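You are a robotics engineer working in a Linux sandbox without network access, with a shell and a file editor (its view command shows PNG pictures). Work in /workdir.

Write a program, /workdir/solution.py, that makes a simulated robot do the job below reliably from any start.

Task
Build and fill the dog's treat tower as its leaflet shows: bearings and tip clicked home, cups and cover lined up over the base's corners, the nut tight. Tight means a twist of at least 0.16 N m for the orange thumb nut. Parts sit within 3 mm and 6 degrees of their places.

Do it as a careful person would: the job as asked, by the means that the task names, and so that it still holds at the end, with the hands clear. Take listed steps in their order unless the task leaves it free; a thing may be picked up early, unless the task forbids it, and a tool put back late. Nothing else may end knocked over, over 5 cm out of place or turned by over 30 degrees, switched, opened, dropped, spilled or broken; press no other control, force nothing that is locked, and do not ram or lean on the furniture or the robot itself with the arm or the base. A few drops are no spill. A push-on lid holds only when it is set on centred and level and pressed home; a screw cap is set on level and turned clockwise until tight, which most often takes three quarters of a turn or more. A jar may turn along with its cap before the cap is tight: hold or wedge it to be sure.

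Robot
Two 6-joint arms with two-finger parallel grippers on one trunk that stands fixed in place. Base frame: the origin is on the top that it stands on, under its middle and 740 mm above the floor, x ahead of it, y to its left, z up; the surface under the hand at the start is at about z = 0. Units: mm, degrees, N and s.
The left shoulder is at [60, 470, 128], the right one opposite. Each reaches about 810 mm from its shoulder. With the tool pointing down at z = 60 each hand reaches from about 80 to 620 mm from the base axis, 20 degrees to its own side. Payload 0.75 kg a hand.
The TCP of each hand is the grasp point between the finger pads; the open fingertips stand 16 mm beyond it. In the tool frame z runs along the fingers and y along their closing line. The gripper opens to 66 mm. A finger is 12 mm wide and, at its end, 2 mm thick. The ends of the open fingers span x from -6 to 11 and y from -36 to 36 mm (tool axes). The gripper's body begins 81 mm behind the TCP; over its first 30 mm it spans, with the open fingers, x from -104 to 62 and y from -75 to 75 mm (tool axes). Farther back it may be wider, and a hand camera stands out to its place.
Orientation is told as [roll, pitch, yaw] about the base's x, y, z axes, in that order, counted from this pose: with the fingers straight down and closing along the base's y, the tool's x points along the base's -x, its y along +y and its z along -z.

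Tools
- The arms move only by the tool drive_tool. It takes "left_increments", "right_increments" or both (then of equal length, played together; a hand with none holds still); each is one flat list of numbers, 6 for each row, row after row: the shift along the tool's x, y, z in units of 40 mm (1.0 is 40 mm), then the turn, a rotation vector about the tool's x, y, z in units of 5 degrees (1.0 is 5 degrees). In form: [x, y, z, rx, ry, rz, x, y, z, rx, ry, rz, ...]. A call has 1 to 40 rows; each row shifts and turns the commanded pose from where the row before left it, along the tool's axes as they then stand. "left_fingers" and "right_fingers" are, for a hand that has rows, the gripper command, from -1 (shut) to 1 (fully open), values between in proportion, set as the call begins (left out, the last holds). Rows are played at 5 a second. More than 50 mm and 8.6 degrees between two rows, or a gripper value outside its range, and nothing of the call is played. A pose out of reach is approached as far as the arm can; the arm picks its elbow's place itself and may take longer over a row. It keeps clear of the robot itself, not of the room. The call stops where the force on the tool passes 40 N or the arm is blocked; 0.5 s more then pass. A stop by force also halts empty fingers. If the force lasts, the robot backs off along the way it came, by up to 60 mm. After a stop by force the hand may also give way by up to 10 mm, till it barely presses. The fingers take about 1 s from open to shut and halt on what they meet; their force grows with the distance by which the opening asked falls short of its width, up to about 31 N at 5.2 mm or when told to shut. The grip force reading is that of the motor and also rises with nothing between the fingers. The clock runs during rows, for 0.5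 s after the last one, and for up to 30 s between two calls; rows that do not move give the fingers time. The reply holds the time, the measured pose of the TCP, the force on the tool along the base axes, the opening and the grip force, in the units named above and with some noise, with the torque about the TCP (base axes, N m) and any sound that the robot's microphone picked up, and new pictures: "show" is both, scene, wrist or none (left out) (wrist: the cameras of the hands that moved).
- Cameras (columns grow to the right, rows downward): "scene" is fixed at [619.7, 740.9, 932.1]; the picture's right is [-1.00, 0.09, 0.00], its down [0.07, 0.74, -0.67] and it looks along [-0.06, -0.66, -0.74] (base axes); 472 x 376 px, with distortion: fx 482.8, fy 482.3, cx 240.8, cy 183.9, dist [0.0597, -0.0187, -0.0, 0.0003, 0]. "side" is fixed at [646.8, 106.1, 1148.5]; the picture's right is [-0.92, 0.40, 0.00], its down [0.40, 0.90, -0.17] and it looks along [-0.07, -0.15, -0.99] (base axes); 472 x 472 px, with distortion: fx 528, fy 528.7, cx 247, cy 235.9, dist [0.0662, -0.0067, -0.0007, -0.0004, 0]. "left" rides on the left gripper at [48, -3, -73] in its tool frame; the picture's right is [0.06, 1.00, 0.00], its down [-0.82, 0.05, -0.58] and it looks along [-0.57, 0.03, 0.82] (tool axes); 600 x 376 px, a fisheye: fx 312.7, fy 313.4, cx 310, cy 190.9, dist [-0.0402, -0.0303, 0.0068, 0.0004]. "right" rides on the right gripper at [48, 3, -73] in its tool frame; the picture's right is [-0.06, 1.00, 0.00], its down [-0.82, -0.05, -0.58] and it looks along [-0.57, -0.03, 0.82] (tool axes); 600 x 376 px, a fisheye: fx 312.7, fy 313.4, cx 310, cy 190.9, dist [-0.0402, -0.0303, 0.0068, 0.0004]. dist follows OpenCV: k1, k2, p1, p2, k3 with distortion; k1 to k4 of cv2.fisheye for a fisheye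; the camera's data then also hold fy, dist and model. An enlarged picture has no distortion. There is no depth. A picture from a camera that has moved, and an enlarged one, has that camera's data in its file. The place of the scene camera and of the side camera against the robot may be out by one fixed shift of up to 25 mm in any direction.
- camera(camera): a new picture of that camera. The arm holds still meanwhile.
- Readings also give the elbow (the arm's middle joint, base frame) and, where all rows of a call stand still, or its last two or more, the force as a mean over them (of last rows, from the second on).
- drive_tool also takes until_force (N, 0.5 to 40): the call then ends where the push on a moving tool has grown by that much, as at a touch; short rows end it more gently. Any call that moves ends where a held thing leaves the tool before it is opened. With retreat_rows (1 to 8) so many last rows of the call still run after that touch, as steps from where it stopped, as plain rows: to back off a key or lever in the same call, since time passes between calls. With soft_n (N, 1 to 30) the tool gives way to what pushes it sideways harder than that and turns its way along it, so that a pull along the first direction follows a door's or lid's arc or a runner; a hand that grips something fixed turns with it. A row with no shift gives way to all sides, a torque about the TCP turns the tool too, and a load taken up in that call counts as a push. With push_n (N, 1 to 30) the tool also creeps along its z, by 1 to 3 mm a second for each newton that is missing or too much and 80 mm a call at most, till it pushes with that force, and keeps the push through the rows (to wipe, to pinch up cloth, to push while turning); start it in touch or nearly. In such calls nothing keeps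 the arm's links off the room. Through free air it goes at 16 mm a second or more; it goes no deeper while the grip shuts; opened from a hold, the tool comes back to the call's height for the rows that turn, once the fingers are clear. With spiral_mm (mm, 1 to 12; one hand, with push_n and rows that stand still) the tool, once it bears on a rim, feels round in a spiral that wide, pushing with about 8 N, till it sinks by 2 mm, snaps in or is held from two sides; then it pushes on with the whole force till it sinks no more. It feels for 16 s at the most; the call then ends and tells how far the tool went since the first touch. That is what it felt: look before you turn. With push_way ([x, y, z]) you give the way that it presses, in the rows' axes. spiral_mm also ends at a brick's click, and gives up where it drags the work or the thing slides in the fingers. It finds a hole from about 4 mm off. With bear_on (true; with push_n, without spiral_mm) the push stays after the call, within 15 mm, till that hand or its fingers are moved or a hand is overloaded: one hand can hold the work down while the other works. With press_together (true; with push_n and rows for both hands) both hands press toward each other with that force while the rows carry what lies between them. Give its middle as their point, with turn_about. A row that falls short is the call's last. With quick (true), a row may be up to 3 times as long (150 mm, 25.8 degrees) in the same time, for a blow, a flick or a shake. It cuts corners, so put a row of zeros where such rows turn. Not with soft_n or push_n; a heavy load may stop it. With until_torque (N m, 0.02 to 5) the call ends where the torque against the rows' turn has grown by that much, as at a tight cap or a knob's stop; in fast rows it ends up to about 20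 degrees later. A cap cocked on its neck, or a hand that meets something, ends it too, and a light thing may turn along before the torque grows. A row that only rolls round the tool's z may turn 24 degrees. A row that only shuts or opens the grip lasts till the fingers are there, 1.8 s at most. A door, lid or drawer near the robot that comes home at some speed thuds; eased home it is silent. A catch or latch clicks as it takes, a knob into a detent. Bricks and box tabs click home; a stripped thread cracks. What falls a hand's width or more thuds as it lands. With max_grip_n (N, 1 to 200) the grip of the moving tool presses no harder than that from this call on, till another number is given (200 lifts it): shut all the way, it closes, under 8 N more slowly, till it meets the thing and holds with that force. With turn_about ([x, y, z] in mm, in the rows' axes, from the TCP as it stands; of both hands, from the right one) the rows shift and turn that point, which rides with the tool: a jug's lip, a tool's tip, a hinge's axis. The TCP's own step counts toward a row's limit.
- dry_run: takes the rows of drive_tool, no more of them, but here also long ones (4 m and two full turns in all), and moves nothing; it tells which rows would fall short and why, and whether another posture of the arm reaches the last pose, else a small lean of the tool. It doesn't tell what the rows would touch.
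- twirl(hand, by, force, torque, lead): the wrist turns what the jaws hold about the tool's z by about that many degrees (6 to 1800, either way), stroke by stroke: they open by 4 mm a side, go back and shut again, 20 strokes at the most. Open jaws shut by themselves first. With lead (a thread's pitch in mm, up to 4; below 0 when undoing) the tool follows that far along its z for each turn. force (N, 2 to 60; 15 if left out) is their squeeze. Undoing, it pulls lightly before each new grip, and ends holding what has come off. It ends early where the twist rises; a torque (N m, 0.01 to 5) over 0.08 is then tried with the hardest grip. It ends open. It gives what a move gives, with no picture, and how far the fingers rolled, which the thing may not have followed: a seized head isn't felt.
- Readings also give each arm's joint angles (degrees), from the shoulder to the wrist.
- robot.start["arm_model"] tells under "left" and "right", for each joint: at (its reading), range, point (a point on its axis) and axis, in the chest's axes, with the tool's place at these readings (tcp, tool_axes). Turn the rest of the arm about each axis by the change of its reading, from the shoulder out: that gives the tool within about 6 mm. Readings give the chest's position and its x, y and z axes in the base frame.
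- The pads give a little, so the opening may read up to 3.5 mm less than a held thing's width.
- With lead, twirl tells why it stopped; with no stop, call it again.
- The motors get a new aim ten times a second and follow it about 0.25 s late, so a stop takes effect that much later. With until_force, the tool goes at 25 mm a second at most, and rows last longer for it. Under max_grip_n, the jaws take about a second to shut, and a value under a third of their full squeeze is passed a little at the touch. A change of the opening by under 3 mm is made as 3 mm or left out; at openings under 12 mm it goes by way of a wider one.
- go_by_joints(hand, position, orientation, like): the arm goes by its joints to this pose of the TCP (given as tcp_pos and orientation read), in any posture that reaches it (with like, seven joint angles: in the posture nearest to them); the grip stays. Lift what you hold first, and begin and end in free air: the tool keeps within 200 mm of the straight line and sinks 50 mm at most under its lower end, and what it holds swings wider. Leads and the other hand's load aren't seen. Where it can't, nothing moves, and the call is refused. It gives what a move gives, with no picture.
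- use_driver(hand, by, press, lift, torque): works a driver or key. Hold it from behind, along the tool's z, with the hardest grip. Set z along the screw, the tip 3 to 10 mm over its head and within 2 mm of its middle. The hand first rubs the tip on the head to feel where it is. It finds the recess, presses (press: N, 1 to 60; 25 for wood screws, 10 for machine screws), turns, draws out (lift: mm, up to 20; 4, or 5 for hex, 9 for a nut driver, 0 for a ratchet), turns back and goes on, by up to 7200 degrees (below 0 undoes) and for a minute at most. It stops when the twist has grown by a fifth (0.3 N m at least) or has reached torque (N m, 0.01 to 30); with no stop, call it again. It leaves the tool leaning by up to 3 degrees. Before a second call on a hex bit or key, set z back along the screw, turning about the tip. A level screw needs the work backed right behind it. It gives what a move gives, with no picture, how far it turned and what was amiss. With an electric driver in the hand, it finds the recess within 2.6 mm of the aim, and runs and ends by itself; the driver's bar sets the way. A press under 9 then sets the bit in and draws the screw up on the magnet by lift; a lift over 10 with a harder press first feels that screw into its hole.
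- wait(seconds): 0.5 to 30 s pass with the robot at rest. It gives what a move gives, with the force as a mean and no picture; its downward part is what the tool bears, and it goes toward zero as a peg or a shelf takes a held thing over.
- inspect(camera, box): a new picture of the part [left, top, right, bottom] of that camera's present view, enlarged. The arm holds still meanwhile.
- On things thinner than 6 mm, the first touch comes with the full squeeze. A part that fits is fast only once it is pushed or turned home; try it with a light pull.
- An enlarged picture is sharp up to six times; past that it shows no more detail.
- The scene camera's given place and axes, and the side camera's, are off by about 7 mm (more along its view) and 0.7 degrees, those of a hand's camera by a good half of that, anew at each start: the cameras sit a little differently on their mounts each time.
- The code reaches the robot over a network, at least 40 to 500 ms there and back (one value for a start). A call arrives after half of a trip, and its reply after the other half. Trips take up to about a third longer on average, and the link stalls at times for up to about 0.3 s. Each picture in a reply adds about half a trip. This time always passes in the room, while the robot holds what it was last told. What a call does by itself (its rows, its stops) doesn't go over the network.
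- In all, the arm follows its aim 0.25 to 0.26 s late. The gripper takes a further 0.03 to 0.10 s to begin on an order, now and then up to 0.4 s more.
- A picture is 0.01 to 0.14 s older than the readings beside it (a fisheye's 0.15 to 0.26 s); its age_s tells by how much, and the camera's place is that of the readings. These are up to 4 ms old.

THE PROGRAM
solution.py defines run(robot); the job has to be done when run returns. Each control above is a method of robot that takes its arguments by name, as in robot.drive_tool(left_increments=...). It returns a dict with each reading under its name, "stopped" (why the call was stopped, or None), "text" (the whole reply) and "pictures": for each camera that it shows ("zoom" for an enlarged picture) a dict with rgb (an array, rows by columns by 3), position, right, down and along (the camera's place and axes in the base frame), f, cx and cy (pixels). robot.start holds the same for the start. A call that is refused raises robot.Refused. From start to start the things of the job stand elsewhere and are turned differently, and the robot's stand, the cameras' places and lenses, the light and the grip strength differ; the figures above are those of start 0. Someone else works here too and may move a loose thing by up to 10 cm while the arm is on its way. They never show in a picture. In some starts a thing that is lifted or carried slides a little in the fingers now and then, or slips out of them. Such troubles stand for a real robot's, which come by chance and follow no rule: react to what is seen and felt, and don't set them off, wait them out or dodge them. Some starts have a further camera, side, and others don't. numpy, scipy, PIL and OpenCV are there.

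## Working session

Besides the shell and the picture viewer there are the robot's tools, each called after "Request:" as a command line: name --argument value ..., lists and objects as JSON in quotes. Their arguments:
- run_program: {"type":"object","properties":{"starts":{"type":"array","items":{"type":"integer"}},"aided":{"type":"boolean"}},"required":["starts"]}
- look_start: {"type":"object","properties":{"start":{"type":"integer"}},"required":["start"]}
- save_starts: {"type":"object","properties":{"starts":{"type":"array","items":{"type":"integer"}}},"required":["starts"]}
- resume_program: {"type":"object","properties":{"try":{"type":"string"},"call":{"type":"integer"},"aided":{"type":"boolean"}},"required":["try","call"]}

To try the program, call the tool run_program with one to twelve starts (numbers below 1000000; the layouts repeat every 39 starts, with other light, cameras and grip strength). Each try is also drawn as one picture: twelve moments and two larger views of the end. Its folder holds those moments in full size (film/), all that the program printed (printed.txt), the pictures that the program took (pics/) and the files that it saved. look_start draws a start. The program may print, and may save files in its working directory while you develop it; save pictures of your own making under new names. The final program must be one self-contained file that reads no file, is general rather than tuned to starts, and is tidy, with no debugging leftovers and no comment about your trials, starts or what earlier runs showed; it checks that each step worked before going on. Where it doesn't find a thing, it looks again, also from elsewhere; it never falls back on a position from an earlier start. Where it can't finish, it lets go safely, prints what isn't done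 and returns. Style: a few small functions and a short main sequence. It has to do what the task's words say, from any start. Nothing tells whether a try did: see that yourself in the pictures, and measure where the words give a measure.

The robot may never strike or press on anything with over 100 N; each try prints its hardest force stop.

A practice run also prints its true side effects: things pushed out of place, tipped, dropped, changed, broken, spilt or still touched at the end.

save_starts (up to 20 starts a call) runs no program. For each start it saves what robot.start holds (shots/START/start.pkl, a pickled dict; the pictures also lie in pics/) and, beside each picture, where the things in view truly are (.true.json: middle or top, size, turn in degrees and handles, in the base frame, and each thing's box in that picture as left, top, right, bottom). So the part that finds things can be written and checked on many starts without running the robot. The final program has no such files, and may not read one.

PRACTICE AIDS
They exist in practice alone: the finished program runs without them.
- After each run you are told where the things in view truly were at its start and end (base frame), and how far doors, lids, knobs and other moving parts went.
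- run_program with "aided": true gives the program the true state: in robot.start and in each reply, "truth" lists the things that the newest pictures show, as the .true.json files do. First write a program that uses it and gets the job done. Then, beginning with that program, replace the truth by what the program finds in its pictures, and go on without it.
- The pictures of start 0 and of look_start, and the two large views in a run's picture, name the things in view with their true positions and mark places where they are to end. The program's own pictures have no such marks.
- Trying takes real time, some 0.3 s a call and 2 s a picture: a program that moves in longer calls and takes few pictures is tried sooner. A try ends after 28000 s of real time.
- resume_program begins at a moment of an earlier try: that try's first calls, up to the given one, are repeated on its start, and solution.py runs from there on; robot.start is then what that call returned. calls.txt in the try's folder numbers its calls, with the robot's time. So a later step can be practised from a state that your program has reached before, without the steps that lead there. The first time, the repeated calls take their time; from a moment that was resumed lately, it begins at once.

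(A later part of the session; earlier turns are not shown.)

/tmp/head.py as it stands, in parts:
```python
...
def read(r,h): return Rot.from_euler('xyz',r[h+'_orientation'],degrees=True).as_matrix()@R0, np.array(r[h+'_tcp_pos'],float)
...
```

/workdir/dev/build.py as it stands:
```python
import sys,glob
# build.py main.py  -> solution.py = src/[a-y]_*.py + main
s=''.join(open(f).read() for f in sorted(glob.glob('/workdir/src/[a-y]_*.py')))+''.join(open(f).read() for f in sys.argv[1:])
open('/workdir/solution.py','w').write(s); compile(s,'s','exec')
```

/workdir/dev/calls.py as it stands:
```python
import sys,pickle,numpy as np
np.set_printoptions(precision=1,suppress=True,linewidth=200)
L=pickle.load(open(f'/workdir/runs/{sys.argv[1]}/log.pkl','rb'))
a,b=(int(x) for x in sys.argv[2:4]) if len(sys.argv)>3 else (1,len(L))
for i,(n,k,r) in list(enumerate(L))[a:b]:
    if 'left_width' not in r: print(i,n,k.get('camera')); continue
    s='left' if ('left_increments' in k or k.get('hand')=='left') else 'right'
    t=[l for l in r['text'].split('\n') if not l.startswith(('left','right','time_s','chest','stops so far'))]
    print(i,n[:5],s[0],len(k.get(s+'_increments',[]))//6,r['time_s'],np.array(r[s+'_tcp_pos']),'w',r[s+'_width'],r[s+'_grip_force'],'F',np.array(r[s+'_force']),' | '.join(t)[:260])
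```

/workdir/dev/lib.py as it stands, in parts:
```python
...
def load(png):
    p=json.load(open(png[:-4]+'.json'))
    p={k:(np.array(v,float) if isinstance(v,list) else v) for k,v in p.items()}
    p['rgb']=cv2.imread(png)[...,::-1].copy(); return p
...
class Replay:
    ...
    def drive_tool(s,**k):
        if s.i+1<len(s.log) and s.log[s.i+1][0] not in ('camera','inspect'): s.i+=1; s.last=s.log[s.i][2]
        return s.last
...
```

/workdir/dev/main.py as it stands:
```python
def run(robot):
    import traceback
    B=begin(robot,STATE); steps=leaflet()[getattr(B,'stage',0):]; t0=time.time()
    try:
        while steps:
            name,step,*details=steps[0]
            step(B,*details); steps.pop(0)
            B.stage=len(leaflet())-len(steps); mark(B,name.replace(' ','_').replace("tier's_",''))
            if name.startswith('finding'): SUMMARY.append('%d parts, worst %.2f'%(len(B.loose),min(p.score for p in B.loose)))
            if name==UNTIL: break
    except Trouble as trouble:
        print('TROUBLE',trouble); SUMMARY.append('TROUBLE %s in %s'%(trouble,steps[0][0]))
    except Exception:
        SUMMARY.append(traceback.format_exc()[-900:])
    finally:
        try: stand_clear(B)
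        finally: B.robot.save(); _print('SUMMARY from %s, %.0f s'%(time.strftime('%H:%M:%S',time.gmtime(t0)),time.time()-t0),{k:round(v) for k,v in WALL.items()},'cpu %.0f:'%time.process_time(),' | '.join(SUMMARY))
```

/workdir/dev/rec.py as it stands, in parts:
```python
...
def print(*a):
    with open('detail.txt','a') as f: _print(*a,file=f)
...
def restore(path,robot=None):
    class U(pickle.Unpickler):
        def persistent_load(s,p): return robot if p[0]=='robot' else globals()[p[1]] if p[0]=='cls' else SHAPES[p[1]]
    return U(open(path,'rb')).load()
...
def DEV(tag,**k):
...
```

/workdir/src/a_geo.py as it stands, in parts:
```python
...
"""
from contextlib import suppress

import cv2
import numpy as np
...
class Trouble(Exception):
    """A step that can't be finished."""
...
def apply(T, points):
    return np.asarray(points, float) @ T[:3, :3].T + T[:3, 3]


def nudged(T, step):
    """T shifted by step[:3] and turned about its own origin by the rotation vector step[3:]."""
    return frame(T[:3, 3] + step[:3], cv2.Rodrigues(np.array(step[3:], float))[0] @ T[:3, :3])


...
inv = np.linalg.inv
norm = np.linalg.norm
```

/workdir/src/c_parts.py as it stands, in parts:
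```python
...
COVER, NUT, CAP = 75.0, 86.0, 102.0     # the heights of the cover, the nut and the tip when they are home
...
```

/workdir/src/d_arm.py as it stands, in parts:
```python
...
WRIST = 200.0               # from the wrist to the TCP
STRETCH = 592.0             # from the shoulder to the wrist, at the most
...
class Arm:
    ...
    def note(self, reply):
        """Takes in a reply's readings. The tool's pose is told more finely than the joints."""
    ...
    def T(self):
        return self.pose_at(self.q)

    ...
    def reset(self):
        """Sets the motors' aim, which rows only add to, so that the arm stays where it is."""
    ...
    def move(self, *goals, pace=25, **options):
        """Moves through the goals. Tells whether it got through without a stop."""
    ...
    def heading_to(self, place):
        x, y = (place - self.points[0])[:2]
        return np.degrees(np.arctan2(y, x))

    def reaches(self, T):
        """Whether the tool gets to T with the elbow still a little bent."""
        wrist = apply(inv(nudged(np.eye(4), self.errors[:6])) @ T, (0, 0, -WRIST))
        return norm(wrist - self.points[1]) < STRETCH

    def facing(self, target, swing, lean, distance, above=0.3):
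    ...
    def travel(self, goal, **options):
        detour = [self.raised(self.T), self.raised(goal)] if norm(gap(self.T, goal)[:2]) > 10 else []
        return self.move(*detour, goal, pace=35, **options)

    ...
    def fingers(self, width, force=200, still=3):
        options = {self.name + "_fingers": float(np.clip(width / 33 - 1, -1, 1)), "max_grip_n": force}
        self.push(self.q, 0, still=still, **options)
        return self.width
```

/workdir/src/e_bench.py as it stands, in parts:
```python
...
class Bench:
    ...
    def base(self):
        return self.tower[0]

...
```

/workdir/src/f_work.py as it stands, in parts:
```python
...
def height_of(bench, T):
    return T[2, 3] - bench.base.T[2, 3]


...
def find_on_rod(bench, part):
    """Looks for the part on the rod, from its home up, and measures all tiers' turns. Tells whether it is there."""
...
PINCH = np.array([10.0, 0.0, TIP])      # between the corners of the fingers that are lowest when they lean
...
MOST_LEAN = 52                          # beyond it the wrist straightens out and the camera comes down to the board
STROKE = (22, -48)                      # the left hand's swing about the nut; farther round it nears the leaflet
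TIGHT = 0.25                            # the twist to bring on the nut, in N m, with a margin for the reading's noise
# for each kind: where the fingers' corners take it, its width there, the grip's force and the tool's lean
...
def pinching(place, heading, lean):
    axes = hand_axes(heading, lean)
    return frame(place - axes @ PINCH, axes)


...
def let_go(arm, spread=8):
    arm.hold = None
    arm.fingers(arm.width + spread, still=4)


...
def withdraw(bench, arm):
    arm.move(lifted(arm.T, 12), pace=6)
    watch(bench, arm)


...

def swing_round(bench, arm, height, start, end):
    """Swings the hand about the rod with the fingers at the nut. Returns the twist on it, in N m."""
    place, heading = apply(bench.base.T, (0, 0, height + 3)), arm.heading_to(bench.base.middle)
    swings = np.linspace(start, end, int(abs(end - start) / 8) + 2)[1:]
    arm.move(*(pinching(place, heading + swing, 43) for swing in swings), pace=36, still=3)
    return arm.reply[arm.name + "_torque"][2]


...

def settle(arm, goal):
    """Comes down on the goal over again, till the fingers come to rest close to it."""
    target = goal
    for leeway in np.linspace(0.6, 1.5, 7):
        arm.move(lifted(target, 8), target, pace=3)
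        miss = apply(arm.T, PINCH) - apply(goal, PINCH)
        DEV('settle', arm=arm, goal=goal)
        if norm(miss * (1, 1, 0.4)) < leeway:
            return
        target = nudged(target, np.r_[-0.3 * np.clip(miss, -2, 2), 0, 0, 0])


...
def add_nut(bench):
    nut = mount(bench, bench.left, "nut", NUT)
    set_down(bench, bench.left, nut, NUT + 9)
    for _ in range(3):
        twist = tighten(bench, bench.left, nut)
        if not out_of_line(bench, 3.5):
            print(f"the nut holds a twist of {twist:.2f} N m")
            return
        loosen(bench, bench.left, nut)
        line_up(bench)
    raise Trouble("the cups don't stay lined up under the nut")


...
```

```bash
cd /workdir; cat dev/lib.py | head -40; cat > /tmp/n1.py <<'E'
import sys; sys.path.insert(0,'/workdir/dev')
from lib import *
import pickle
for run in ['050_start3009','050_start3012','050_start3013','050_start3014','050_start3016','050_start3002']:
    B=restore(f'/workdir/runs/{run}/state_cover.pkl'); L=pickle.load(open(f'/workdir/runs/{run}/log.pkl','rb'))
    a=B.left; print(run,'errors',a.errors[:3],np.degrees(a.errors[3:]),'base',B.base.T[:3,3],'shoulder',a.points[1])
    n=0
    for i in range(B.calls,len(L)):
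        nme,k,r=L[i]
        if 'left_increments' in k and len(k['left_increments'])==14*6 and 26<r['left_width']<30:
            for j in range(i-1,i+3):
                a.note(L[j][2]); T=a.T
                w=apply(inv(nudged(np.eye(4), a.errors[:6])) @ T, (0, 0, -WRIST))
                print(' ',j,'pinch',apply(T,PINCH)-B.base.T[:3,3],'q',np.degrees(a.q).round(0),'wrist %.0f'%norm(w-a.points[1]),'F',a.force)
            n+=1
            if n==1: break
E
python3 /tmp/n1.py
```

```text
import sys,glob,pickle,json,os
for _f in sorted(glob.glob('/workdir/src/[a-y]_*.py')): exec(compile(open(_f).read(),_f,'exec'))
np.set_printoptions(precision=2,suppress=True,linewidth=170)
def load(png):
    p=json.load(open(png[:-4]+'.json'))
    p={k:(np.array(v,float) if isinstance(v,list) else v) for k,v in p.items()}
    p['rgb']=cv2.imread(png)[...,::-1].copy(); return p
def overlay(view,items,txt='',sc=1):
    im=cv2.resize(np.clip(view.rgb[...,::-1],0,255).astype(np.uint8),None,fx=sc,fy=sc,interpolation=cv2.INTER_CUBIC)
    for shape,T in items:
        P,n,k=edge_points(view,shape,T)
        for u,kk in zip((view.project(apply(T,P))+0.5)*sc-0.5,k): cv2.circle(im,tuple(np.round(u*16).astype(int)),16,(255,0,255) if kk else (0,255,0),-1,cv2.LINE_AA,4)
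    cv2.putText(im,txt,(4,14),0,0.5,(0,0,255),1); return im
def sheet(ims,cols,out='/tmp/a.png',sc=1):
    ims=[cv2.resize(i,None,fx=sc,fy=sc,interpolation=cv2.INTER_AREA) for i in ims]
    H=max(i.shape[0] for i in ims);W=max(i.shape[1] for i in ims)
    ims=[cv2.copyMakeBorder(i,0,H-i.shape[0],0,W-i.shape[1],0) for i in ims]
    while len(ims)%cols: ims.append(ims[0]*0)
    cv2.imwrite(out,np.vstack([np.hstack(ims[k:k+cols]) for k in range(0,len(ims),cols)]))
def world(s=0):
    o=np.array([-50,-50,0.]) if s%39 in (22,33,36) else np.zeros(3)
    B=[('teal',(613,-170,9)),('pink',(613,-315,9)),('yellow',(467,-315,9)),('cover',(467,-170,9)),('base',(505,-10,9)),('nut',(615,105,9)),('tip',(550,105,9))]+[('bearing',(430,y,15)) for y in (180,240,300)]
    for i,y in enumerate((195,255,315)):
        for j,x in enumerate((515,570,625)): B.append((('oat','spinach','liver')[(i+j)%3],(x,y,10.5)))
    return [(n,frame(o+p)) for n,p in B]
class Rb:
    def __init__(self,s): self.start=pickle.load(open(f'/workdir/shots/{s}/start.pkl','rb'))
class Replay:
    """plays a run's replies back in order; skips to the next picture when one is asked for"""
    Refused=RuntimeError
    def __init__(s,run,i=0):
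        s.run=run; s.log=pickle.load(open(f'/workdir/runs/{run}/log.pkl','rb')); s.start=s.last=s.log[0][2]; s.i=i
        calls=[j for j,l in enumerate(s.log) if l[0] in ('camera','inspect')]
        s.files=dict(zip(calls,sorted(glob.glob(f'/workdir/runs/{run}/pics/*.png'),key=lambda f:int(f.split('/')[-1].split('_')[0]))[-len(calls):]))
    def drive_tool(s,**k):
        if s.i+1<len(s.log) and s.log[s.i+1][0] not in ('camera','inspect'): s.i+=1; s.last=s.log[s.i][2]
        return s.last
    go_by_joints=wait=drive_tool
    def camera(s,**k):
        s.i+=1
050_start3009 errors [ -8.31 -12.09   2.56] [ 0.03  0.06  0.67 -0.43 -0.15  0.04  4.18 -2.85  1.57 -0.04  0.05 -0.03] base [499.29 -26.03   9.  ] shoulder [ 59.9 470.  128. ]
  617 pinch [-0.57 -0.77 95.5 ] q [ 53.  40.  59. -30.  46.  37.] wrist 553 F [0.5 0.5 0. ]
  618 pinch [ 1.36 -4.28 96.99] q [ 38.  58.  27.  34.  77. -66.] wrist 600 F [10.1 -8.8  6.4]
  619 pinch [ 1.69 -3.48 93.21] q [ 38.  58.  27.  34.  76. -66.] wrist 600 F [ 3.  -2.4  0.2]
  620 pinch [-0.74 -1.34 94.37] q [ 53.  40.  60. -30.  46.  37.] wrist 552 F [-3.9  5.8 -0.8]
050_start3012 errors [-0.89 30.34  1.81] [-0.12  0.08 -0.44  0.64 -0.08 -0.43 -0.32 -2.21  6.17 -0.23  0.23  0.13] base [507.61  12.06   9.  ] shoulder [ 60.  470.  128.1]
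  630 pinch [ 0.25 -0.85 98.21] q [ 53.  40.  59. -28.  48.  38.] wrist 555 F [ 1.5 -1.2  0.6]
  631 pinch [-0.74 -1.77 98.16] q [ 37.  52.  38.  38.  70. -70.] wrist 590 F [-8.7  6.8  1.1]
  632 pinch [  0.37  -2.37 103.76] q [ 37.  52.  37.  37.  71. -69.] wrist 592 F [-5.8  4.5 -0.9]
  633 pinch [-0.04 -1.2  95.5 ] q [ 53.  40.  60. -28.  48.  38.] wrist 554 F [-3.5  5.2  0.1]
050_start3013 errors [  2.37 -20.75   2.72] [ 0.06 -0.03  1.21 -1.33 -0.19  0.16  5.35 -0.59  0.92  0.07 -0.21 -0.17] base [504.58 -26.44   9.  ] shoulder [ 60.  470.  128.1]
  618 pinch [-0.8  -0.06 93.04] q [ 54.  39.  62. -31.  42.  38.] wrist 545 F [ 0.7 -0.1 -0.4]
  619 pinch [ 0.38  0.27 93.65] q [ 38.  54.  34.  33.  72. -67.] wrist 593 F [-7.7  5.8 -0.5]
  620 pinch [ 0.56  0.21 94.48] q [ 38.  54.  34.  33.  72. -68.] wrist 593 F [ 5.5 -4.   1.5]
  621 pinch [-1.08  0.18 93.8 ] q [ 54.  39.  63. -31.  42.  38.] wrist 545 F [-4.3  6.3 -0.7]
050_start3014 errors [-4.09 -0.22  0.74] [ 0.14 -0.14  0.28 -0.14 -0.24 -0.15  1.69 -1.13  0.6  -0.16 -0.22 -0.23] base [500.54 -11.42   9.  ] shoulder [ 60.  469.8 127.9]
  625 pinch [-1.76  0.68 93.88] q [ 53.  39.  62. -28.  44.  40.] wrist 547 F [ 1.  -0.9  0. ]
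  626 pinch [ 1.23  1.19 94.29] q [ 37.  52.  37.  37.  71. -67.] wrist 590 F [-8.6  6.3 -0.8]
  627 pinch [ 2.14  0.65 95.52] q [ 37.  53.  37.  37.  71. -67.] wrist 591 F [ 5.6 -3.7  1.1]
  628 pinch [ 0.33  1.   95.3 ] q [ 53.  39.  62. -29.  44.  40.] wrist 547 F [-3.6  4.9 -0.9]
050_start3016 errors [  4.43 -25.64   2.41] [ 0.04  0.02  0.38 -0.54 -0.09  0.39  1.47 -1.43 -0.52  0.08 -0.03  0.1 ] base [511.06 -32.17   9.  ] shoulder [ 60.  470.  127.9]
  615 pinch [-0.08 -0.4  95.24] q [ 53.  39.  63. -28.  43.  41.] wrist 545 F [-0.2  1.6  0. ]
  616 pinch [ 0.1  -0.6  95.02] q [ 37.  53.  36.  37.  72. -66.] wrist 591 F [-7.3  5.1 -0.4]
  617 pinch [ 1.02 -0.39 95.8 ] q [ 37.  53.  35.  37.  72. -66.] wrist 592 F [ 2.4 -2.1 -0.4]
  618 pinch [-1.62 -0.85 93.72] q [ 53.  39.  63. -28.  43.  40.] wrist 545 F [-3.1  4.3 -0.8]
050_start3002 errors [ -5.14 -17.91   0.05] [ 0.19 -0.24  0.57 -0.44 -0.03 -0.23  0.88 -1.31 -1.85 -0.13 -0.26 -0.18] base [504.13 -21.77   9.  ] shoulder [ 59.9 470.  128.1]
  626 pinch [ 1.02 -0.78 96.61] q [ 52.  39.  62. -27.  43.  41.] wrist 546 F [ 2.9 -3.4  0.3]
  627 pinch [-0.03 -2.03 96.65] q [ 37.  54.  35.  38.  73. -65.] wrist 593 F [-3.2  1.3  1. ]
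  628 pinch [ 0.28 -1.52 95.96] q [ 37.  54.  35.  38.  73. -65.] wrist 593 F [ 0.   0.6 -0.7]
  629 pinch [-0.95 -1.09 94.55] q [ 52.  38.  63. -26.  43.  40.] wrist 546 F [-4.   5.  -0.9]
```

```bash
cd /workdir; cat > /tmp/n2.py <<'E'
import sys; sys.path.insert(0,'/workdir/dev')
from lib import *
import pickle,glob,os
for d in sorted(glob.glob('/workdir/runs/050_*')):
    run=os.path.basename(d)
    B=restore(f'{d}/state_pink_bearing.pkl'); L=pickle.load(open(f'{d}/log.pkl','rb'))
    a=B.left; out=[]
    for i in range(50,len(L)):
        nme,k,r=L[i]
        if 'left_increments' in k and len(k['left_increments'])>=12*6 and (r['left_width']<23 or 'left the' in (r['stopped'] or '')):
            a.note(r); T=a.T; p=apply(T,PINCH)-B.base.T[:3,3]
            if p[1]<-25 and p[2]>100:
                w=apply(inv(nudged(np.eye(4), a.errors[:6])) @ T, (0, 0, -WRIST))
                out.append('%d: z %.0f w %.0f el %.0f%s'%(i,p[2],norm(w-a.points[1]),np.degrees(a.q[2]),' LOST' if r['stopped'] else ''))
    print(run,' | '.join(out))
E
python3 /tmp/n2.py; python3 dev/calls.py 050_start3008 486 494;  python3 dev/calls.py 050_start3013 476 483; grep -n "TRUTH 49[0-3]" runs/050_start3008/detail.txt | sed -E 's/liv\([^)]*\) ?//g; s/spi\([^)]*\) ?//g'; grep -n "TRUTH 4\(79\|8[0-3]\)" runs/050_start3013/detail.txt | sed -E 's/liv\([^)]*\) ?//g; s/spi\([^)]*\) ?//g'
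```

```text
050_start3002 152: z 128 w 596 el 32 | 317: z 128 w 594 el 34 | 476: z 129 w 595 el 32
050_start3005 152: z 128 w 588 el 39 | 316: z 129 w 587 el 40 | 478: z 128 w 588 el 40
050_start3008 152: z 132 w 598 el 30 | 320: z 137 w 599 el 29 | 491: z 132 w 597 el 30 LOST
050_start3009 152: z 117 w 602 el 24 | 313: z 118 w 602 el 24 | 472: z 120 w 601 el 26
050_start3012 152: z 128 w 599 el 29 | 324: z 130 w 598 el 31 | 483: z 129 w 598 el 31
050_start3013 151: z 129 w 595 el 33 | 315: z 128 w 594 el 33 | 480: z 129 w 594 el 33 LOST
050_start3014 151: z 130 w 596 el 32 | 323: z 128 w 596 el 32 | 484: z 130 w 594 el 33
050_start3015 159: z 127 w 593 el 35 | 328: z 128 w 593 el 34 | 525: z 128 w 589 el 38
050_start3016 153: z 129 w 594 el 34 | 316: z 129 w 593 el 35 | 473: z 129 w 594 el 34
050_start3017 153: z 129 w 591 el 36 | 316: z 130 w 591 el 36 | 481: z 130 w 590 el 37
486 go_by l 0 693.4 [521.1 199.8  74.1] w 36.0 0.1 F [-1.9  0.1  0. ] 
487 inspect left
488 drive l 9 696.1 [518.9 197.4  41.4] w 36.0 0.0 F [0.6 0.6 2.1] 
489 drive l 9 698.5 [519.1 197.4  41.3] w 21.1 3.7 F [ 0.9 -0.3  0.7] 
490 drive l 6 700.4 [519.  198.9  65.5] w 21.1 4.0 F [ 0.6 -0.6 -2.5] 
491 drive l 19 705.9 [533.2 -37.8 155.4] w 7.5 0.0 F [-4.4  4.7 -1.5] stopped in row 19 (left hand): the held thing left the tool; the commanded pose is now the measured one
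492 go_by r 0 706.7 [ 446.8 -167.6  214.8] w 65.9 0.0 F [1.4 0.7 1.1] 
493 go_by l 0 707.6 [532.5 -37.6 157. ] w 0.0 19.1 F [-4.6  3.1 -1.8] 
476 inspect left
477 drive l 9 917.5 [503.7 185.6  32.2] w 35.9 0.0 F [ 0.  -0.6  1.5] 
478 drive l 9 920.3 [504.7 186.2  32.3] w 21.1 3.9 F [ 1.9 -0.2 -0.3] 
479 drive l 6 922.6 [505.  186.8  55.8] w 21.1 3.8 F [ 0.1 -0.4 -3.2] 
480 drive l 19 928.3 [520.7 -54.8 149.2] w 0.0 7.7 F [-4.3  5.8 -2.1] stopped in row 19 (left hand): the held thing left the tool; the commanded pose is now the measured one
481 go_by r 0 929.6 [ 442.8 -171.5  201.5] w 65.9 0.0 F [ 1.   1.  -0.3] 
482 go_by l 0 930.9 [521.  -55.1 149.5] w 0.0 7.9 F [-1.7  1.8 -0.9] 
244:TRUTH 491 cup(492,-9,31|90) cup(492,-9,52|90) cup(492,-9,73|90) oat(528,-47,79|-161/90)
239:TRUTH 480 cup(491,-9,31|89) cup(492,-10,52|91) cup(492,-9,73|90) oat(533,-49,73|111)
```

```bash
cd /workdir; ls runs/050_start3008 | grep -v '^d[0-9]' | head -30; cat runs/050_start30{08,13,05,02}/printed.txt | cut -c1-500; grep -H "left the tool" runs/0[345]*/calls.txt | cut -c1-200 | head -30; grep -H "^SLIP" runs/0[345]*/detail.txt | cut -c1-200
```

```text
calls.txt
detail.txt
film
film.png
log.pkl
pics
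printed.txt
solution.py
state_finding_the_parts.pkl
state_liver_treats.pkl
state_oat_treats.pkl
state_pink_bearing.pkl
state_pink_tier.pkl
state_spinach_treats.pkl
state_teal_bearing.pkl
state_teal_tier.pkl
state_yellow_bearing.pkl
state_yellow_tier.pkl
SUMMARY from 13:47:16, 2024 s {'go_by_joints': 42, 'drive_tool': 1609, 'camera': 31, 'inspect': 279} cpu 65: 18 parts, worst 0.41 | BIND  | STOP 491  the held thing left the tool; | SLIP oat [ 23.34 -41.06 123.92] | TROUBLE the cups can't be lined up in cover
SUMMARY from 13:46:43, 3168 s {'go_by_joints': 84, 'drive_tool': 2472, 'camera': 35, 'inspect': 515} cpu 68: 18 parts, worst 0.45 | STOP 480  the held thing left the tool; | SLIP oat [ 22.93 -41.   119.31]
SUMMARY from 13:46:46, 2580 s {'go_by_joints': 60, 'drive_tool': 2148, 'camera': 27, 'inspect': 282} cpu 68: 18 parts, worst 0.48
SUMMARY from 13:47:16, 2802 s {'go_by_joints': 69, 'drive_tool': 2253, 'camera': 29, 'inspect': 389} cpu 66: 18 parts, worst 0.38
runs/036_start7/detail.txt:SLIP {'kind': 'pink', 'at': array([  33.98, -199.71,   29.89])}
runs/037_start30/detail.txt:SLIP {'kind': 'pink', 'at': array([  53.02, -207.25,   26.75])}
runs/050_start3008/detail.txt:SLIP {'kind': 'oat', 'at': array([ 23.34, -41.06, 123.92])}
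runs/050_start3013/detail.txt:SLIP {'kind': 'oat', 'at': array([ 22.93, -41.  , 119.31])}
```

```bash
cd /workdir; sed -n '488,494p' runs/050_start3008/calls.txt | cut -c1-200; python3 - <<'E'
import pickle,numpy as np
np.set_printoptions(precision=2,suppress=True,linewidth=200)
L=pickle.load(open('/workdir/runs/050_start3008/log.pkl','rb'))
print(np.reshape(L[491][1]['left_increments'],(-1,6))*[40,40,40,5,5,5])
print(L[491][2]['text'])
E
```

```text
488 696.1 s drive_tool
489 698.5 s drive_tool
490 700.4 s drive_tool
491 705.9 s drive_tool
492 706.7 s go_by_joints
493 707.6 s go_by_joints
494 710.4 s drive_tool
[[  9.38   1.57   8.67  -0.06   1.02  -0.12]
 [ -5.95 -21.34   9.99   1.03   0.36   0.92]
 [ -6.63 -21.11   9.67   1.02   0.33   0.92]
 [ -7.   -20.76   9.97   1.01   0.34   0.93]
 [ -7.38 -20.39  10.26   0.99   0.34   0.93]
 [ -7.78 -20.01  10.54   0.97   0.34   0.94]
 [ -9.27  -0.77  -9.59  -0.09  -1.12   0.32]
 [-15.75  -2.43 -18.15  -0.11   0.13   0.1 ]
 [-14.68  -2.18 -17.39  -0.09   0.2    0.03]
 [-14.76  -2.22 -17.45  -0.07   0.16   0.05]
 [-14.82  -2.26 -17.49  -0.05   0.12   0.06]
 [  8.94  -0.04  11.19   0.4    1.37  -0.33]
 [-16.59  -3.64  16.66  -0.07   0.24   0.02]
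 [-17.08  -3.7   15.79  -0.08   0.14   0.03]
 [-17.17  -3.77  15.71  -0.07   0.12   0.04]
 [-17.22  -3.84  15.63  -0.05   0.1    0.07]
 [-17.23  -3.91  15.54  -0.03   0.09   0.11]
 [-17.09  -4.02  15.42  -0.     0.1    0.22]
 [  0.     0.     0.     0.     0.     0.  ]]
time_s: 705.9
left_tcp_pos: [533.2, -37.8, 155.4]
left_orientation: [-7.5, -40.2, -51.8]
left_force: [-4.4, 4.7, -1.5]
left_torque: [-0.13, -0.06, 0.05]
left_width: 7.5
left_grip_force: 0.0
left_joint angles: [43.3, 51.9, 0.0, 30.4, 15.0, 59.6, -14.4]
left_elbow: [258.0, 282.9, 266.0]
right_tcp_pos: [446.7, -167.6, 214.7]
right_orientation: [-1.2, -25.9, 70.3]
right_force: [0.1, 0.2, 0.2]
right_torque: [0.02, 0.02, -0.04]
right_width: 65.9
right_grip_force: 0.0
right_joint angles: [32.1, 11.4, 0.0, 81.7, 16.0, 66.2, -41.8]
right_elbow: [158.9, -408.0, 410.0]
left joints allow a turn about the tool's z of: [160.0, -190.0]
chest position: [0.1, 0.2, 127.9]
chest axes: [[1.0, 0.0, 0.0], [0.0, 1.0, 0.0], [0.0, 0.0, 1.0]]
stopped in row 19 (left hand): the held thing left the tool; the commanded pose is now the measured one
```

```bash
cd /workdir; python3 - <<'E'
import re
p='src/d_arm.py'; s=open(p).read()
s=s.replace('''    def reaches(self, T):
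        """Whether the tool gets to T with the elbow still a little bent."""''','''    def reaches(self, T, spare=0):
        """Whether the tool gets to T with the elbow still a little bent, and this many mm to spare."""''')
s=s.replace("return norm(wrist - self.points[1]) < STRETCH\n","return norm(wrist - self.points[1]) < STRETCH - spare\n")
open(p,'w').write(s)
p='src/f_work.py'; s=open(p).read()
a=s.index('def swing_round'); b=s.index('def settle')
s=s[:a]+'''def at_nut(bench, arm, height, swing):
    return pinching(apply(bench.base.T, (0, 0, height + 3)), arm.heading_to(bench.base.middle) + swing, 43)


def stroke_of(bench, arm):
    """The swings between which the hand works the nut: from short of the leaflet to short of a stretched arm."""
    return 22, next((swing for swing in range(-48, -18, 2) if arm.reaches(at_nut(bench, arm, NUT + 8, swing), 8)), -18)


def swing_round(bench, arm, height, start, end, rise=0):
    """Swings the hand about the rod, risen by so much, and ends with the fingers at the nut. Returns its twist in N m."""
    swings = np.linspace(start, end, int(abs(end - start) / 8) + 2)[1:]
    path = [at_nut(bench, arm, height + rise, swing) for swing in swings] + [at_nut(bench, arm, height, end)] * (rise > 0)
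    arm.move(*path, pace=36, still=3)
    return arm.reply[arm.name + "_torque"][2]


def tighten(bench, arm, nut):
    """Runs the nut down, stroke by stroke, with a grip that slips before the thread could strip. Returns its twist."""
    arm.fingers(44)
    arm.travel(at_nut(bench, arm, height_of(bench, nut.T), 0))
    (first, last), idle, near_seat, swing = stroke_of(bench, arm), [], 0, 0
    for stroke in range(70):
        if stroke % 4 == 0 and not find_on_rod(bench, nut):
            break
        height = max(nut.home, height_of(bench, nut.T) - PITCH * (first - last) / 360 * (stroke % 4))
        near_seat += height < nut.home + 1
        swing_round(bench, arm, height, swing, first, rise=6)
        arm.reset()
        arm.fingers(0, 26 if near_seat < 12 else 200, 6)
        for start, swing in pairwise(np.linspace(first, last, 8 if near_seat else 2)):
            twist = swing_round(bench, arm, height, start, swing)
            DEV('twist', h=height, swing=swing, twist=twist, arm=arm)
            friction = np.median(idle or [0.1])
            if near_seat and twist > friction + TIGHT:
                let_go(arm, 14)
                withdraw(bench, arm)
                return twist - friction
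        idle += [twist] * (not near_seat)
        arm.fingers(44)
    raise Trouble("the nut doesn't come tight")


def loosen(bench, arm):
    """Undoes the nut by two strokes, which frees the tiers."""
    first, last = stroke_of(bench, arm)
    arm.fingers(44)
    arm.travel(at_nut(bench, arm, NUT, first))
    for _ in range(2):
        swing_round(bench, arm, NUT, first, last, rise=6)
        arm.reset()
        arm.fingers(0, 200, 6)
        swing_round(bench, arm, NUT, last, first)
        arm.fingers(44)
    withdraw(bench, arm)


'''+s[b:]
s=s.replace('''STROKE = (22, -48)                      # the left hand's swing about the nut; farther round it nears the leaflet
''','''PITCH = 1.25                            # of the rod's thread
''')
s=s.replace("loosen(bench, bench.left, nut)","loosen(bench, bench.left)")
open(p,'w').write(s)
p='src/a_geo.py'; s=open(p).read()
s=s.replace("from contextlib import suppress\n","from contextlib import suppress\nfrom itertools import pairwise\n")
open(p,'w').write(s)
E
python3 --version; cat > /tmp/xa.py <<'E'
STATE="050_start3009/state_cover"
E
python3 dev/build.py dev/rec.py dev/main.py /tmp/xa.py; grep -n "twist h" runs/050_start3012/detail.txt | tail -22 | cut -c1-60 | tr '\n' ';'
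```

```text
Python 3.13.15
379:twist h 87.1 -48 0.08 w 29.0;383:twist h 86.8 12 0.05 w 27.5;384:twist h 86.8 2 -0.01 w 27.0;385:twist h 86.8 -8 0.03 w 27.0;387:twist h 86.8 -18 0.05 w 27.0;388:twist h 86.8 -28 0.08 w 27.0;389:twist h 86.8 -38 0.08 w 27.0;391:twist h 86.8 -48 0.04 w 27.0;394:twist h 86.6 12 0.05 w 28.7;396:twist h 86.6 2 0.02 w 28.7;398:twist h 86.6 -8 0.04 w 28.7;400:twist h 86.6 -18 0.05 w 28.7;401:twist h 86.6 -28 0.09 w 28.7;402:twist h 86.6 -38 0.06 w 28.7;403:twist h 86.6 -48 0.11 w 28.7;406:twist h 86.3 12 0.07 w 28.1;408:twist h 86.3 2 0.02 w 27.8;410:twist h 86.3 -8 0.02 w 27.8;412:twist h 86.3 -18 0.12 w 27.0;414:twist h 86.3 -28 0.25 w 27.0;416:twist h 86.3 -38 0.31 w 27.0;418:twist h 86.3 -48 0.48 w 28.1;
```

Request:
resume_program --try "050_start3009" --call 580 --aided true

```text
start 3009: the program ran to its end; ended at 1612 s after 338 calls; force stops 0; side effects: none; picture: runs/051_start3009/film.png
truly, at the start (base frame, mm): cup tier middle [601.0, -170.0, 19.0], turned 90.0 degrees; liver treat middle [625.0, 195.0, 17.0], turned 90.0 degrees; liver treat middle [570.0, 255.0, 17.0], turned 140.0 degrees; liver treat middle [515.0, 315.0, 17.0], turned -170.0 degrees; cup tier middle [455.0, -315.0, 19.0], turned 90.0 degrees; spinach treat middle [570.0, 195.0, 17.0], turned 115.0 degrees; spinach treat middle [515.0, 255.0, 17.0], turned 165.0 degrees; spinach treat middle [625.0, 315.0, 17.0], turned -145.0 degrees; cup tier middle [601.0, -315.0, 19.0], turned 90.0 degrees; oat treat middle [515.0, 195.0, 17.0], turned 140.0 degrees; oat treat middle [625.0, 255.0, 17.0], turned -170.0 degrees; oat treat middle [570.0, 315.0, 17.0], turned -120.0 degrees; treat tower cover middle [455.0, -170.0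, 17.0], turned 90.0 degrees; skate bearing middle [430.0, 180.0, 19.0], turned 90.0 degrees; skate bearing middle [430.0, 240.0, 19.0], turned 90.0 degrees; skate bearing middle [430.0, 300.0, 19.0], turned 90.0 degrees
truly, at the end (base frame, mm): cup tier middle [493.0, -10.0, 31.0], turned 89.0 degrees; liver treat middle [530.0, -55.0, 32.0], turned 55.0 degrees; liver treat middle [530.0, 31.0, 32.0], turned 136.0 degrees; liver treat middle [456.0, -10.0, 32.0], turned -167.0 degrees; cup tier middle [493.0, -10.0, 52.0], turned 89.0 degrees; spinach treat middle [529.0, -55.0, 53.0], turned 93.0 degrees; spinach treat middle [530.0, 31.0, 53.0], turned 177.0 degrees; spinach treat middle [456.0, -9.0, 53.0], turned -172.0 degrees; cup tier middle [493.0, -10.0, 73.0], turned 89.0 degrees; oat treat middle [530.0, -55.0, 74.0], turned 134.0 degrees; oat treat middle [528.0, 31.0, 74.0], turned 172.0 degrees; oat treat middle [457.0, -9.0, 74.0], turned -131.0 degrees; treat tower cover middle [493.0, -10.0, 92.0], turned 89.0 degrees; skate bearing middle [505.0, -10.0, 39.0], turned 118.0 degrees; skate bearing middle [505.0, -10.0, 60.0], turned 111.0 degrees; skate bearing middle [505.0, -10.0, 81.0], turned 97.0 degrees
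SUMMARY from 15:22:39, 1292 s {'drive_tool': 1144, 'go_by_joints': 36, 'inspect': 97} cpu 19:
```

```bash
cd /workdir; grep -o "tre([^)]*)" runs/051_start3009/detail.txt | sed 's/.*|//' | sort | uniq -c; grep -v TRUTH runs/051_start3009/detail.txt | grep -v "^d0" | tail -32 | cut -c1-120; grep -c "" runs/051_start3009/calls.txt; git status 2>/dev/null | head -1; grep -n "def stroke_of" -A3 src/f_work.py
```

```text
     29 89)
     37 90)
twist h 86.8 4 -0.02 w 28.4
twist h 86.8 -4 0.02 w 28.4
twist h 86.8 -13 0.04 w 28.4
twist h 86.8 -22 0.05 w 28.0
twist h 86.8 -31 0.06 w 28.0
twist h 86.8 -40 0.05 w 28.0
twist h 86.6 13 0.10 w 28.8
twist h 86.6 4 0.05 w 28.8
twist h 86.6 -4 0.02 w 28.8
twist h 86.6 -13 0.06 w 28.8
twist h 86.6 -22 0.05 w 28.8
twist h 86.6 -31 0.09 w 28.8
twist h 86.6 -40 0.11 w 28.8
twist h 86.4 13 0.00 w 27.2
twist h 86.4 4 0.00 w 27.2
twist h 86.4 -4 0.04 w 27.2
twist h 86.4 -13 0.04 w 27.2
twist h 86.4 -22 0.09 w 27.2
twist h 86.4 -31 0.20 w 27.2
twist h 86.4 -40 0.35 w 27.2
yaws {'yaws': array([-0.96, -1.37, -0.61, -0.52]), 'h': np.float64(75.2)}
the nut holds a twist of 0.27 N m
# nut call 870
way {'room': np.float64(27.4)}
peck off [ 0.33 -0.59  4.1 ] w 16.8 F [-1.8  3.4  7.7] 
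push10 off [ 0.4  -0.67  5.5 ] w 16.8 F [ 4.2 -5.7  9. ] 
push15 off [-0.15  0.01  4.28] w 16.8 F [ 2.1 -1.7 10.8] 
push20 off [0.03 0.11 3.68] w 16.8 F [ 5.8 -5.5 18.4] 
push25 off [-0.12  0.19 -0.01] w 16.8 F [ 2.8 -3.1 21. ] heard: snap
the tip has clicked home at 101.9 mm
yaws {'yaws': array([-0.77, -1.17, -0.43, -0.35]), 'h': np.float64(75.3)}
# tip call 914
918
338:def stroke_of(bench, arm):
339-    """The swings between which the hand works the nut: from short of the leaflet to short of a stretched arm."""
340-    return 22, next((swing for swing in range(-48, -18, 2) if arm.reaches(at_nut(bench, arm, NUT + 8, swing), 8)), -18)
341-
```

```bash
cd /workdir; cp -r src bak/src_12; python3 - <<'E'
import pickle,numpy as np
L=pickle.load(open('/workdir/runs/050_start3008/log.pkl','rb'))
rows=np.reshape(L[491][1]['left_increments'],(-1,6)).tolist()
open('/tmp/rows.py','w').write('ROWS=%r\n'%rows)
E
cat > /tmp/xb.py <<'E'
import numpy as np
def oat(r):
    t=r['truth']; t=t['things'] if isinstance(t,dict) else t
    return [(x['centre'],x['tilt']) for x in t if 'oat' in x['name'] and x['centre'][2]>25]
def run(robot):
    r=robot.drive_tool(left_increments=np.ravel(ROWS).tolist())
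    print(r['left_tcp_pos'],r['left_width'],r['stopped'],oat(r))
E
cat /tmp/rows.py /tmp/xb.py > solution.py
```

```text
(no output)
```

Request:
resume_program --try "050_start3008" --call 490 --aided true

```text
start 3008: the program ran to its end; ended at 705 s after 1 calls; force stops 0; side effects: none; picture: runs/052_start3008/film.png
truly, at the start (base frame, mm): cup tier middle [601.0, -170.0, 19.0], turned 90.0 degrees; liver treat middle [625.0, 195.0, 17.0], turned 90.0 degrees; liver treat middle [570.0, 255.0, 17.0], turned 140.0 degrees; liver treat middle [515.0, 315.0, 17.0], turned -170.0 degrees; cup tier middle [455.0, -315.0, 19.0], turned 90.0 degrees; spinach treat middle [570.0, 195.0, 17.0], turned 115.0 degrees; spinach treat middle [515.0, 255.0, 17.0], turned 165.0 degrees; spinach treat middle [625.0, 315.0, 17.0], turned -145.0 degrees; cup tier middle [601.0, -315.0, 19.0], turned 90.0 degrees; oat treat middle [515.0, 195.0, 17.0], turned 140.0 degrees; oat treat middle [625.0, 255.0, 17.0], turned -170.0 degrees; oat treat middle [570.0, 315.0, 17.0], turned -120.0 degrees; treat tower cover middle [455.0, -170.0, 17.0], turned 90.0 degrees; skate bearing middle [430.0, 180.0, 19.0], turned 90.0 degrees; skate bearing middle [430.0, 240.0, 19.0], turned 90.0 degrees; skate bearing middle [430.0, 300.0, 19.0], turned 90.0 degrees
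truly, at the end (base frame, mm): cup tier middle [492.0, -9.0, 31.0], turned 90.0 degrees; liver treat middle [530.0, -55.0, 32.0], turned 56.0 degrees; liver treat middle [527.0, 32.0, 32.0], turned 135.0 degrees; liver treat middle [456.0, -9.0, 32.0], turned -167.0 degrees; cup tier middle [492.0, -9.0, 52.0], turned 90.0 degrees; spinach treat middle [528.0, -52.0, 52.0], turned 94.0 degrees; spinach treat middle [528.0, 33.0, 53.0], turned 176.0 degrees; spinach treat middle [456.0, -9.0, 53.0], turned -172.0 degrees; cup tier middle [492.0, -9.0, 73.0], turned 90.0 degrees; oat treat middle [523.0, -47.0, 79.0], turned 148.0 degrees; oat treat middle [625.0, 255.0, 17.0], turned -170.0 degrees; oat treat middle [570.0, 315.0, 17.0], turned -120.0 degrees; treat tower cover middle [455.0, -170.0, 17.0], turned 90.0 degrees; skate bearing middle [504.0, -9.0, 39.0], turned 121.0 degrees; skate bearing middle [504.0, -9.0, 60.0], turned 111.0 degrees; skate bearing middle [504.0, -9.0, 81.0], turned 98.0 degrees
[534.0, -37.9, 155.2] 19.5 stopped in row 19 (left hand): the held thing left the tool; the commanded pose is now the measured one [([523.0, -47.0, 79.0], 43)]
```

```bash
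cd /workdir; cat > /tmp/xb.py <<'E'
import numpy as np
def oat(r):
    t=r['truth']; t=t['things'] if isinstance(t,dict) else t
    return [(x['centre'],x['tilt']) for x in t if 'oat' in x['name'] and x['centre'][2]>25]
def run(robot):
    for a,b in ((0,11),(11,14),(14,15),(15,16),(16,17),(17,18),(18,19),(18,19)):
        r=robot.drive_tool(left_increments=np.ravel(ROWS[a:b]).tolist(),show='scene')
        print(b,r['time_s'],r['left_tcp_pos'],r['left_width'],r['left_force'],r['stopped'],oat(r))
        if r['stopped']: break
E
cat /tmp/rows.py /tmp/xb.py > solution.py
```

```text
(no output)
```

Request:
resume_program --try "050_start3008" --call 490 --aided true

```text
start 3008: the program ran to its end; ended at 710 s after 8 calls; force stops 0; side effects: tower treat20 is still touched; tower treat20 does not stay where it was left; picture: runs/053_start3008/film.png
truly, at the start (base frame, mm): cup tier middle [601.0, -170.0, 19.0], turned 90.0 degrees; liver treat middle [625.0, 195.0, 17.0], turned 90.0 degrees; liver treat middle [570.0, 255.0, 17.0], turned 140.0 degrees; liver treat middle [515.0, 315.0, 17.0], turned -170.0 degrees; cup tier middle [455.0, -315.0, 19.0], turned 90.0 degrees; spinach treat middle [570.0, 195.0, 17.0], turned 115.0 degrees; spinach treat middle [515.0, 255.0, 17.0], turned 165.0 degrees; spinach treat middle [625.0, 315.0, 17.0], turned -145.0 degrees; cup tier middle [601.0, -315.0, 19.0], turned 90.0 degrees; oat treat middle [515.0, 195.0, 17.0], turned 140.0 degrees; oat treat middle [625.0, 255.0, 17.0], turned -170.0 degrees; oat treat middle [570.0, 315.0, 17.0], turned -120.0 degrees; treat tower cover middle [455.0, -170.0, 17.0], turned 90.0 degrees; skate bearing middle [430.0, 180.0, 19.0],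 turned 90.0 degrees; skate bearing middle [430.0, 240.0, 19.0], turned 90.0 degrees; skate bearing middle [430.0, 300.0, 19.0], turned 90.0 degrees
truly, at the end (base frame, mm): cup tier middle [492.0, -9.0, 31.0], turned 90.0 degrees; cup tier middle [492.0, -9.0, 52.0], turned 90.0 degrees; cup tier middle [492.0, -9.0, 73.0], turned 90.0 degrees; oat treat middle [531.0, -52.0, 138.0], turned 133.0 degrees; oat treat middle [625.0, 255.0, 17.0], turned -170.0 degrees; oat treat middle [570.0, 315.0, 17.0], turned -120.0 degrees; treat tower cover middle [455.0, -170.0, 17.0], turned 90.0 degrees; skate bearing middle [504.0, -9.0, 81.0], turned 98.0 degrees; orange thumb nut middle [615.0, 105.0, 16.0], turned 90.0 degrees; post tip middle [550.0, 105.0, 19.0], turned 90.0 degrees; treat tower base middle [492.0, -9.0, 65.0], turned 90.0 degrees; long plywood board middle [525.0, -10.0, 10.0], turned 90.0 degrees; treat tower leaflet middle [217.0, -97.0, 133.0], turned 98.0 degrees
11 703.1 [475.0, 92.9, 155.7] 21.1 [-0.1, -0.1, -1.9] None [([473.0, 84.0, 136.0], 0)]
14 704.5 [492.0, 47.5, 155.1] 21.1 [-3.5, 3.4, -1.3] None [([489.0, 37.0, 136.0], 0)]
15 705.5 [503.4, 26.3, 154.4] 21.1 [-5.4, 3.3, -1.3] None [([500.0, 16.0, 136.0], 0)]
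16 706.5 [515.0, 6.4, 154.1] 21.1 [-5.3, 5.1, -1.5] None [([512.0, -5.0, 135.0], 0)]
17 707.4 [523.3, -16.6, 152.4] 21.1 [-6.6, 4.9, -1.3] None [([520.0, -28.0, 134.0], 0)]
18 708.3 [534.7, -38.7, 153.8] 21.1 [-5.6, 6.0, -1.7] None [([532.0, -52.0, 141.0], 1)]
19 709.1 [535.3, -39.9, 156.8] 21.1 [-2.3, 2.0, 1.2] None [([531.0, -52.0, 138.0], 1)]
19 710.0 [535.2, -39.8, 156.5] 21.1 [-1.0, 1.2, -0.6] None [([531.0, -52.0, 138.0], 1)]
```

```bash
cd /workdir; cat > /tmp/xb.py <<'E'
import numpy as np
def oat(r):
    t=r['truth']; t=t['things'] if isinstance(t,dict) else t
    return [(x['centre'],x['tilt']) for x in t if 'oat' in x['name'] and x['centre'][2]>25]
def run(robot):
    for rows in (ROWS[:17]+ROWS[18:],ROWS[18:]*5):
        r=robot.drive_tool(left_increments=np.ravel(rows).tolist())
        print(r['time_s'],r['left_tcp_pos'],r['left_width'],r['left_force'],r['left_joint angles'],r['stopped'],oat(r))
        if r['stopped']: break
E
cat /tmp/rows.py /tmp/xb.py > solution.py
```

```text
(no output)
```

Request:
resume_program --try "050_start3008" --call 490 --aided true

```text
start 3008: the program ran to its end; ended at 706 s after 2 calls; force stops 0; side effects: tower treat20 is still touched; picture: runs/054_start3008/film.png
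truly, at the start (base frame, mm): cup tier middle [601.0, -170.0, 19.0], turned 90.0 degrees; liver treat middle [625.0, 195.0, 17.0], turned 90.0 degrees; liver treat middle [570.0, 255.0, 17.0], turned 140.0 degrees; liver treat middle [515.0, 315.0, 17.0], turned -170.0 degrees; cup tier middle [455.0, -315.0, 19.0], turned 90.0 degrees; spinach treat middle [570.0, 195.0, 17.0], turned 115.0 degrees; spinach treat middle [515.0, 255.0, 17.0], turned 165.0 degrees; spinach treat middle [625.0, 315.0, 17.0], turned -145.0 degrees; cup tier middle [601.0, -315.0, 19.0], turned 90.0 degrees; oat treat middle [515.0, 195.0, 17.0], turned 140.0 degrees; oat treat middle [625.0, 255.0, 17.0], turned -170.0 degrees; oat treat middle [570.0, 315.0, 17.0], turned -120.0 degrees; treat tower cover middle [455.0, -170.0, 17.0], turned 90.0 degrees; skate bearing middle [430.0, 180.0, 19.0], turned 90.0 degrees; skate bearing middle [430.0, 240.0, 19.0], turned 90.0 degrees; skate bearing middle [430.0, 300.0, 19.0], turned 90.0 degrees
truly, at the end (base frame, mm): cup tier middle [492.0, -9.0, 31.0], turned 90.0 degrees; cup tier middle [492.0, -9.0, 52.0], turned 90.0 degrees; cup tier middle [492.0, -9.0, 73.0], turned 90.0 degrees; oat treat middle [520.0, -28.0, 134.0], turned 133.0 degrees; oat treat middle [625.0, 255.0, 17.0], turned -170.0 degrees; oat treat middle [570.0, 315.0, 17.0], turned -120.0 degrees; treat tower cover middle [455.0, -170.0, 17.0], turned 90.0 degrees; skate bearing middle [504.0, -9.0, 81.0], turned 98.0 degrees; orange thumb nut middle [615.0, 105.0, 16.0], turned 90.0 degrees; post tip middle [550.0, 105.0, 19.0], turned 90.0 degrees; treat tower base middle [492.0, -9.0, 65.0], turned 90.0 degrees; long plywood board middle [525.0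, -10.0, 10.0], turned 90.0 degrees; treat tower leaflet middle [217.0, -97.0, 133.0], turned 98.0 degrees
704.5 [523.2, -15.9, 152.1] 21.1 [-6.4, 5.6, -0.9] [42.4, 42.7, 0.0, 48.4, 17.2, 51.2, -18.2] None [([520.0, -27.0, 134.0], 0)]
706.4 [523.5, -16.0, 152.3] 21.1 [-5.9, 5.5, -1.4] [42.4, 42.7, 0.0, 48.2, 17.2, 51.3, -18.2] None [([520.0, -28.0, 134.0], 0)]
```

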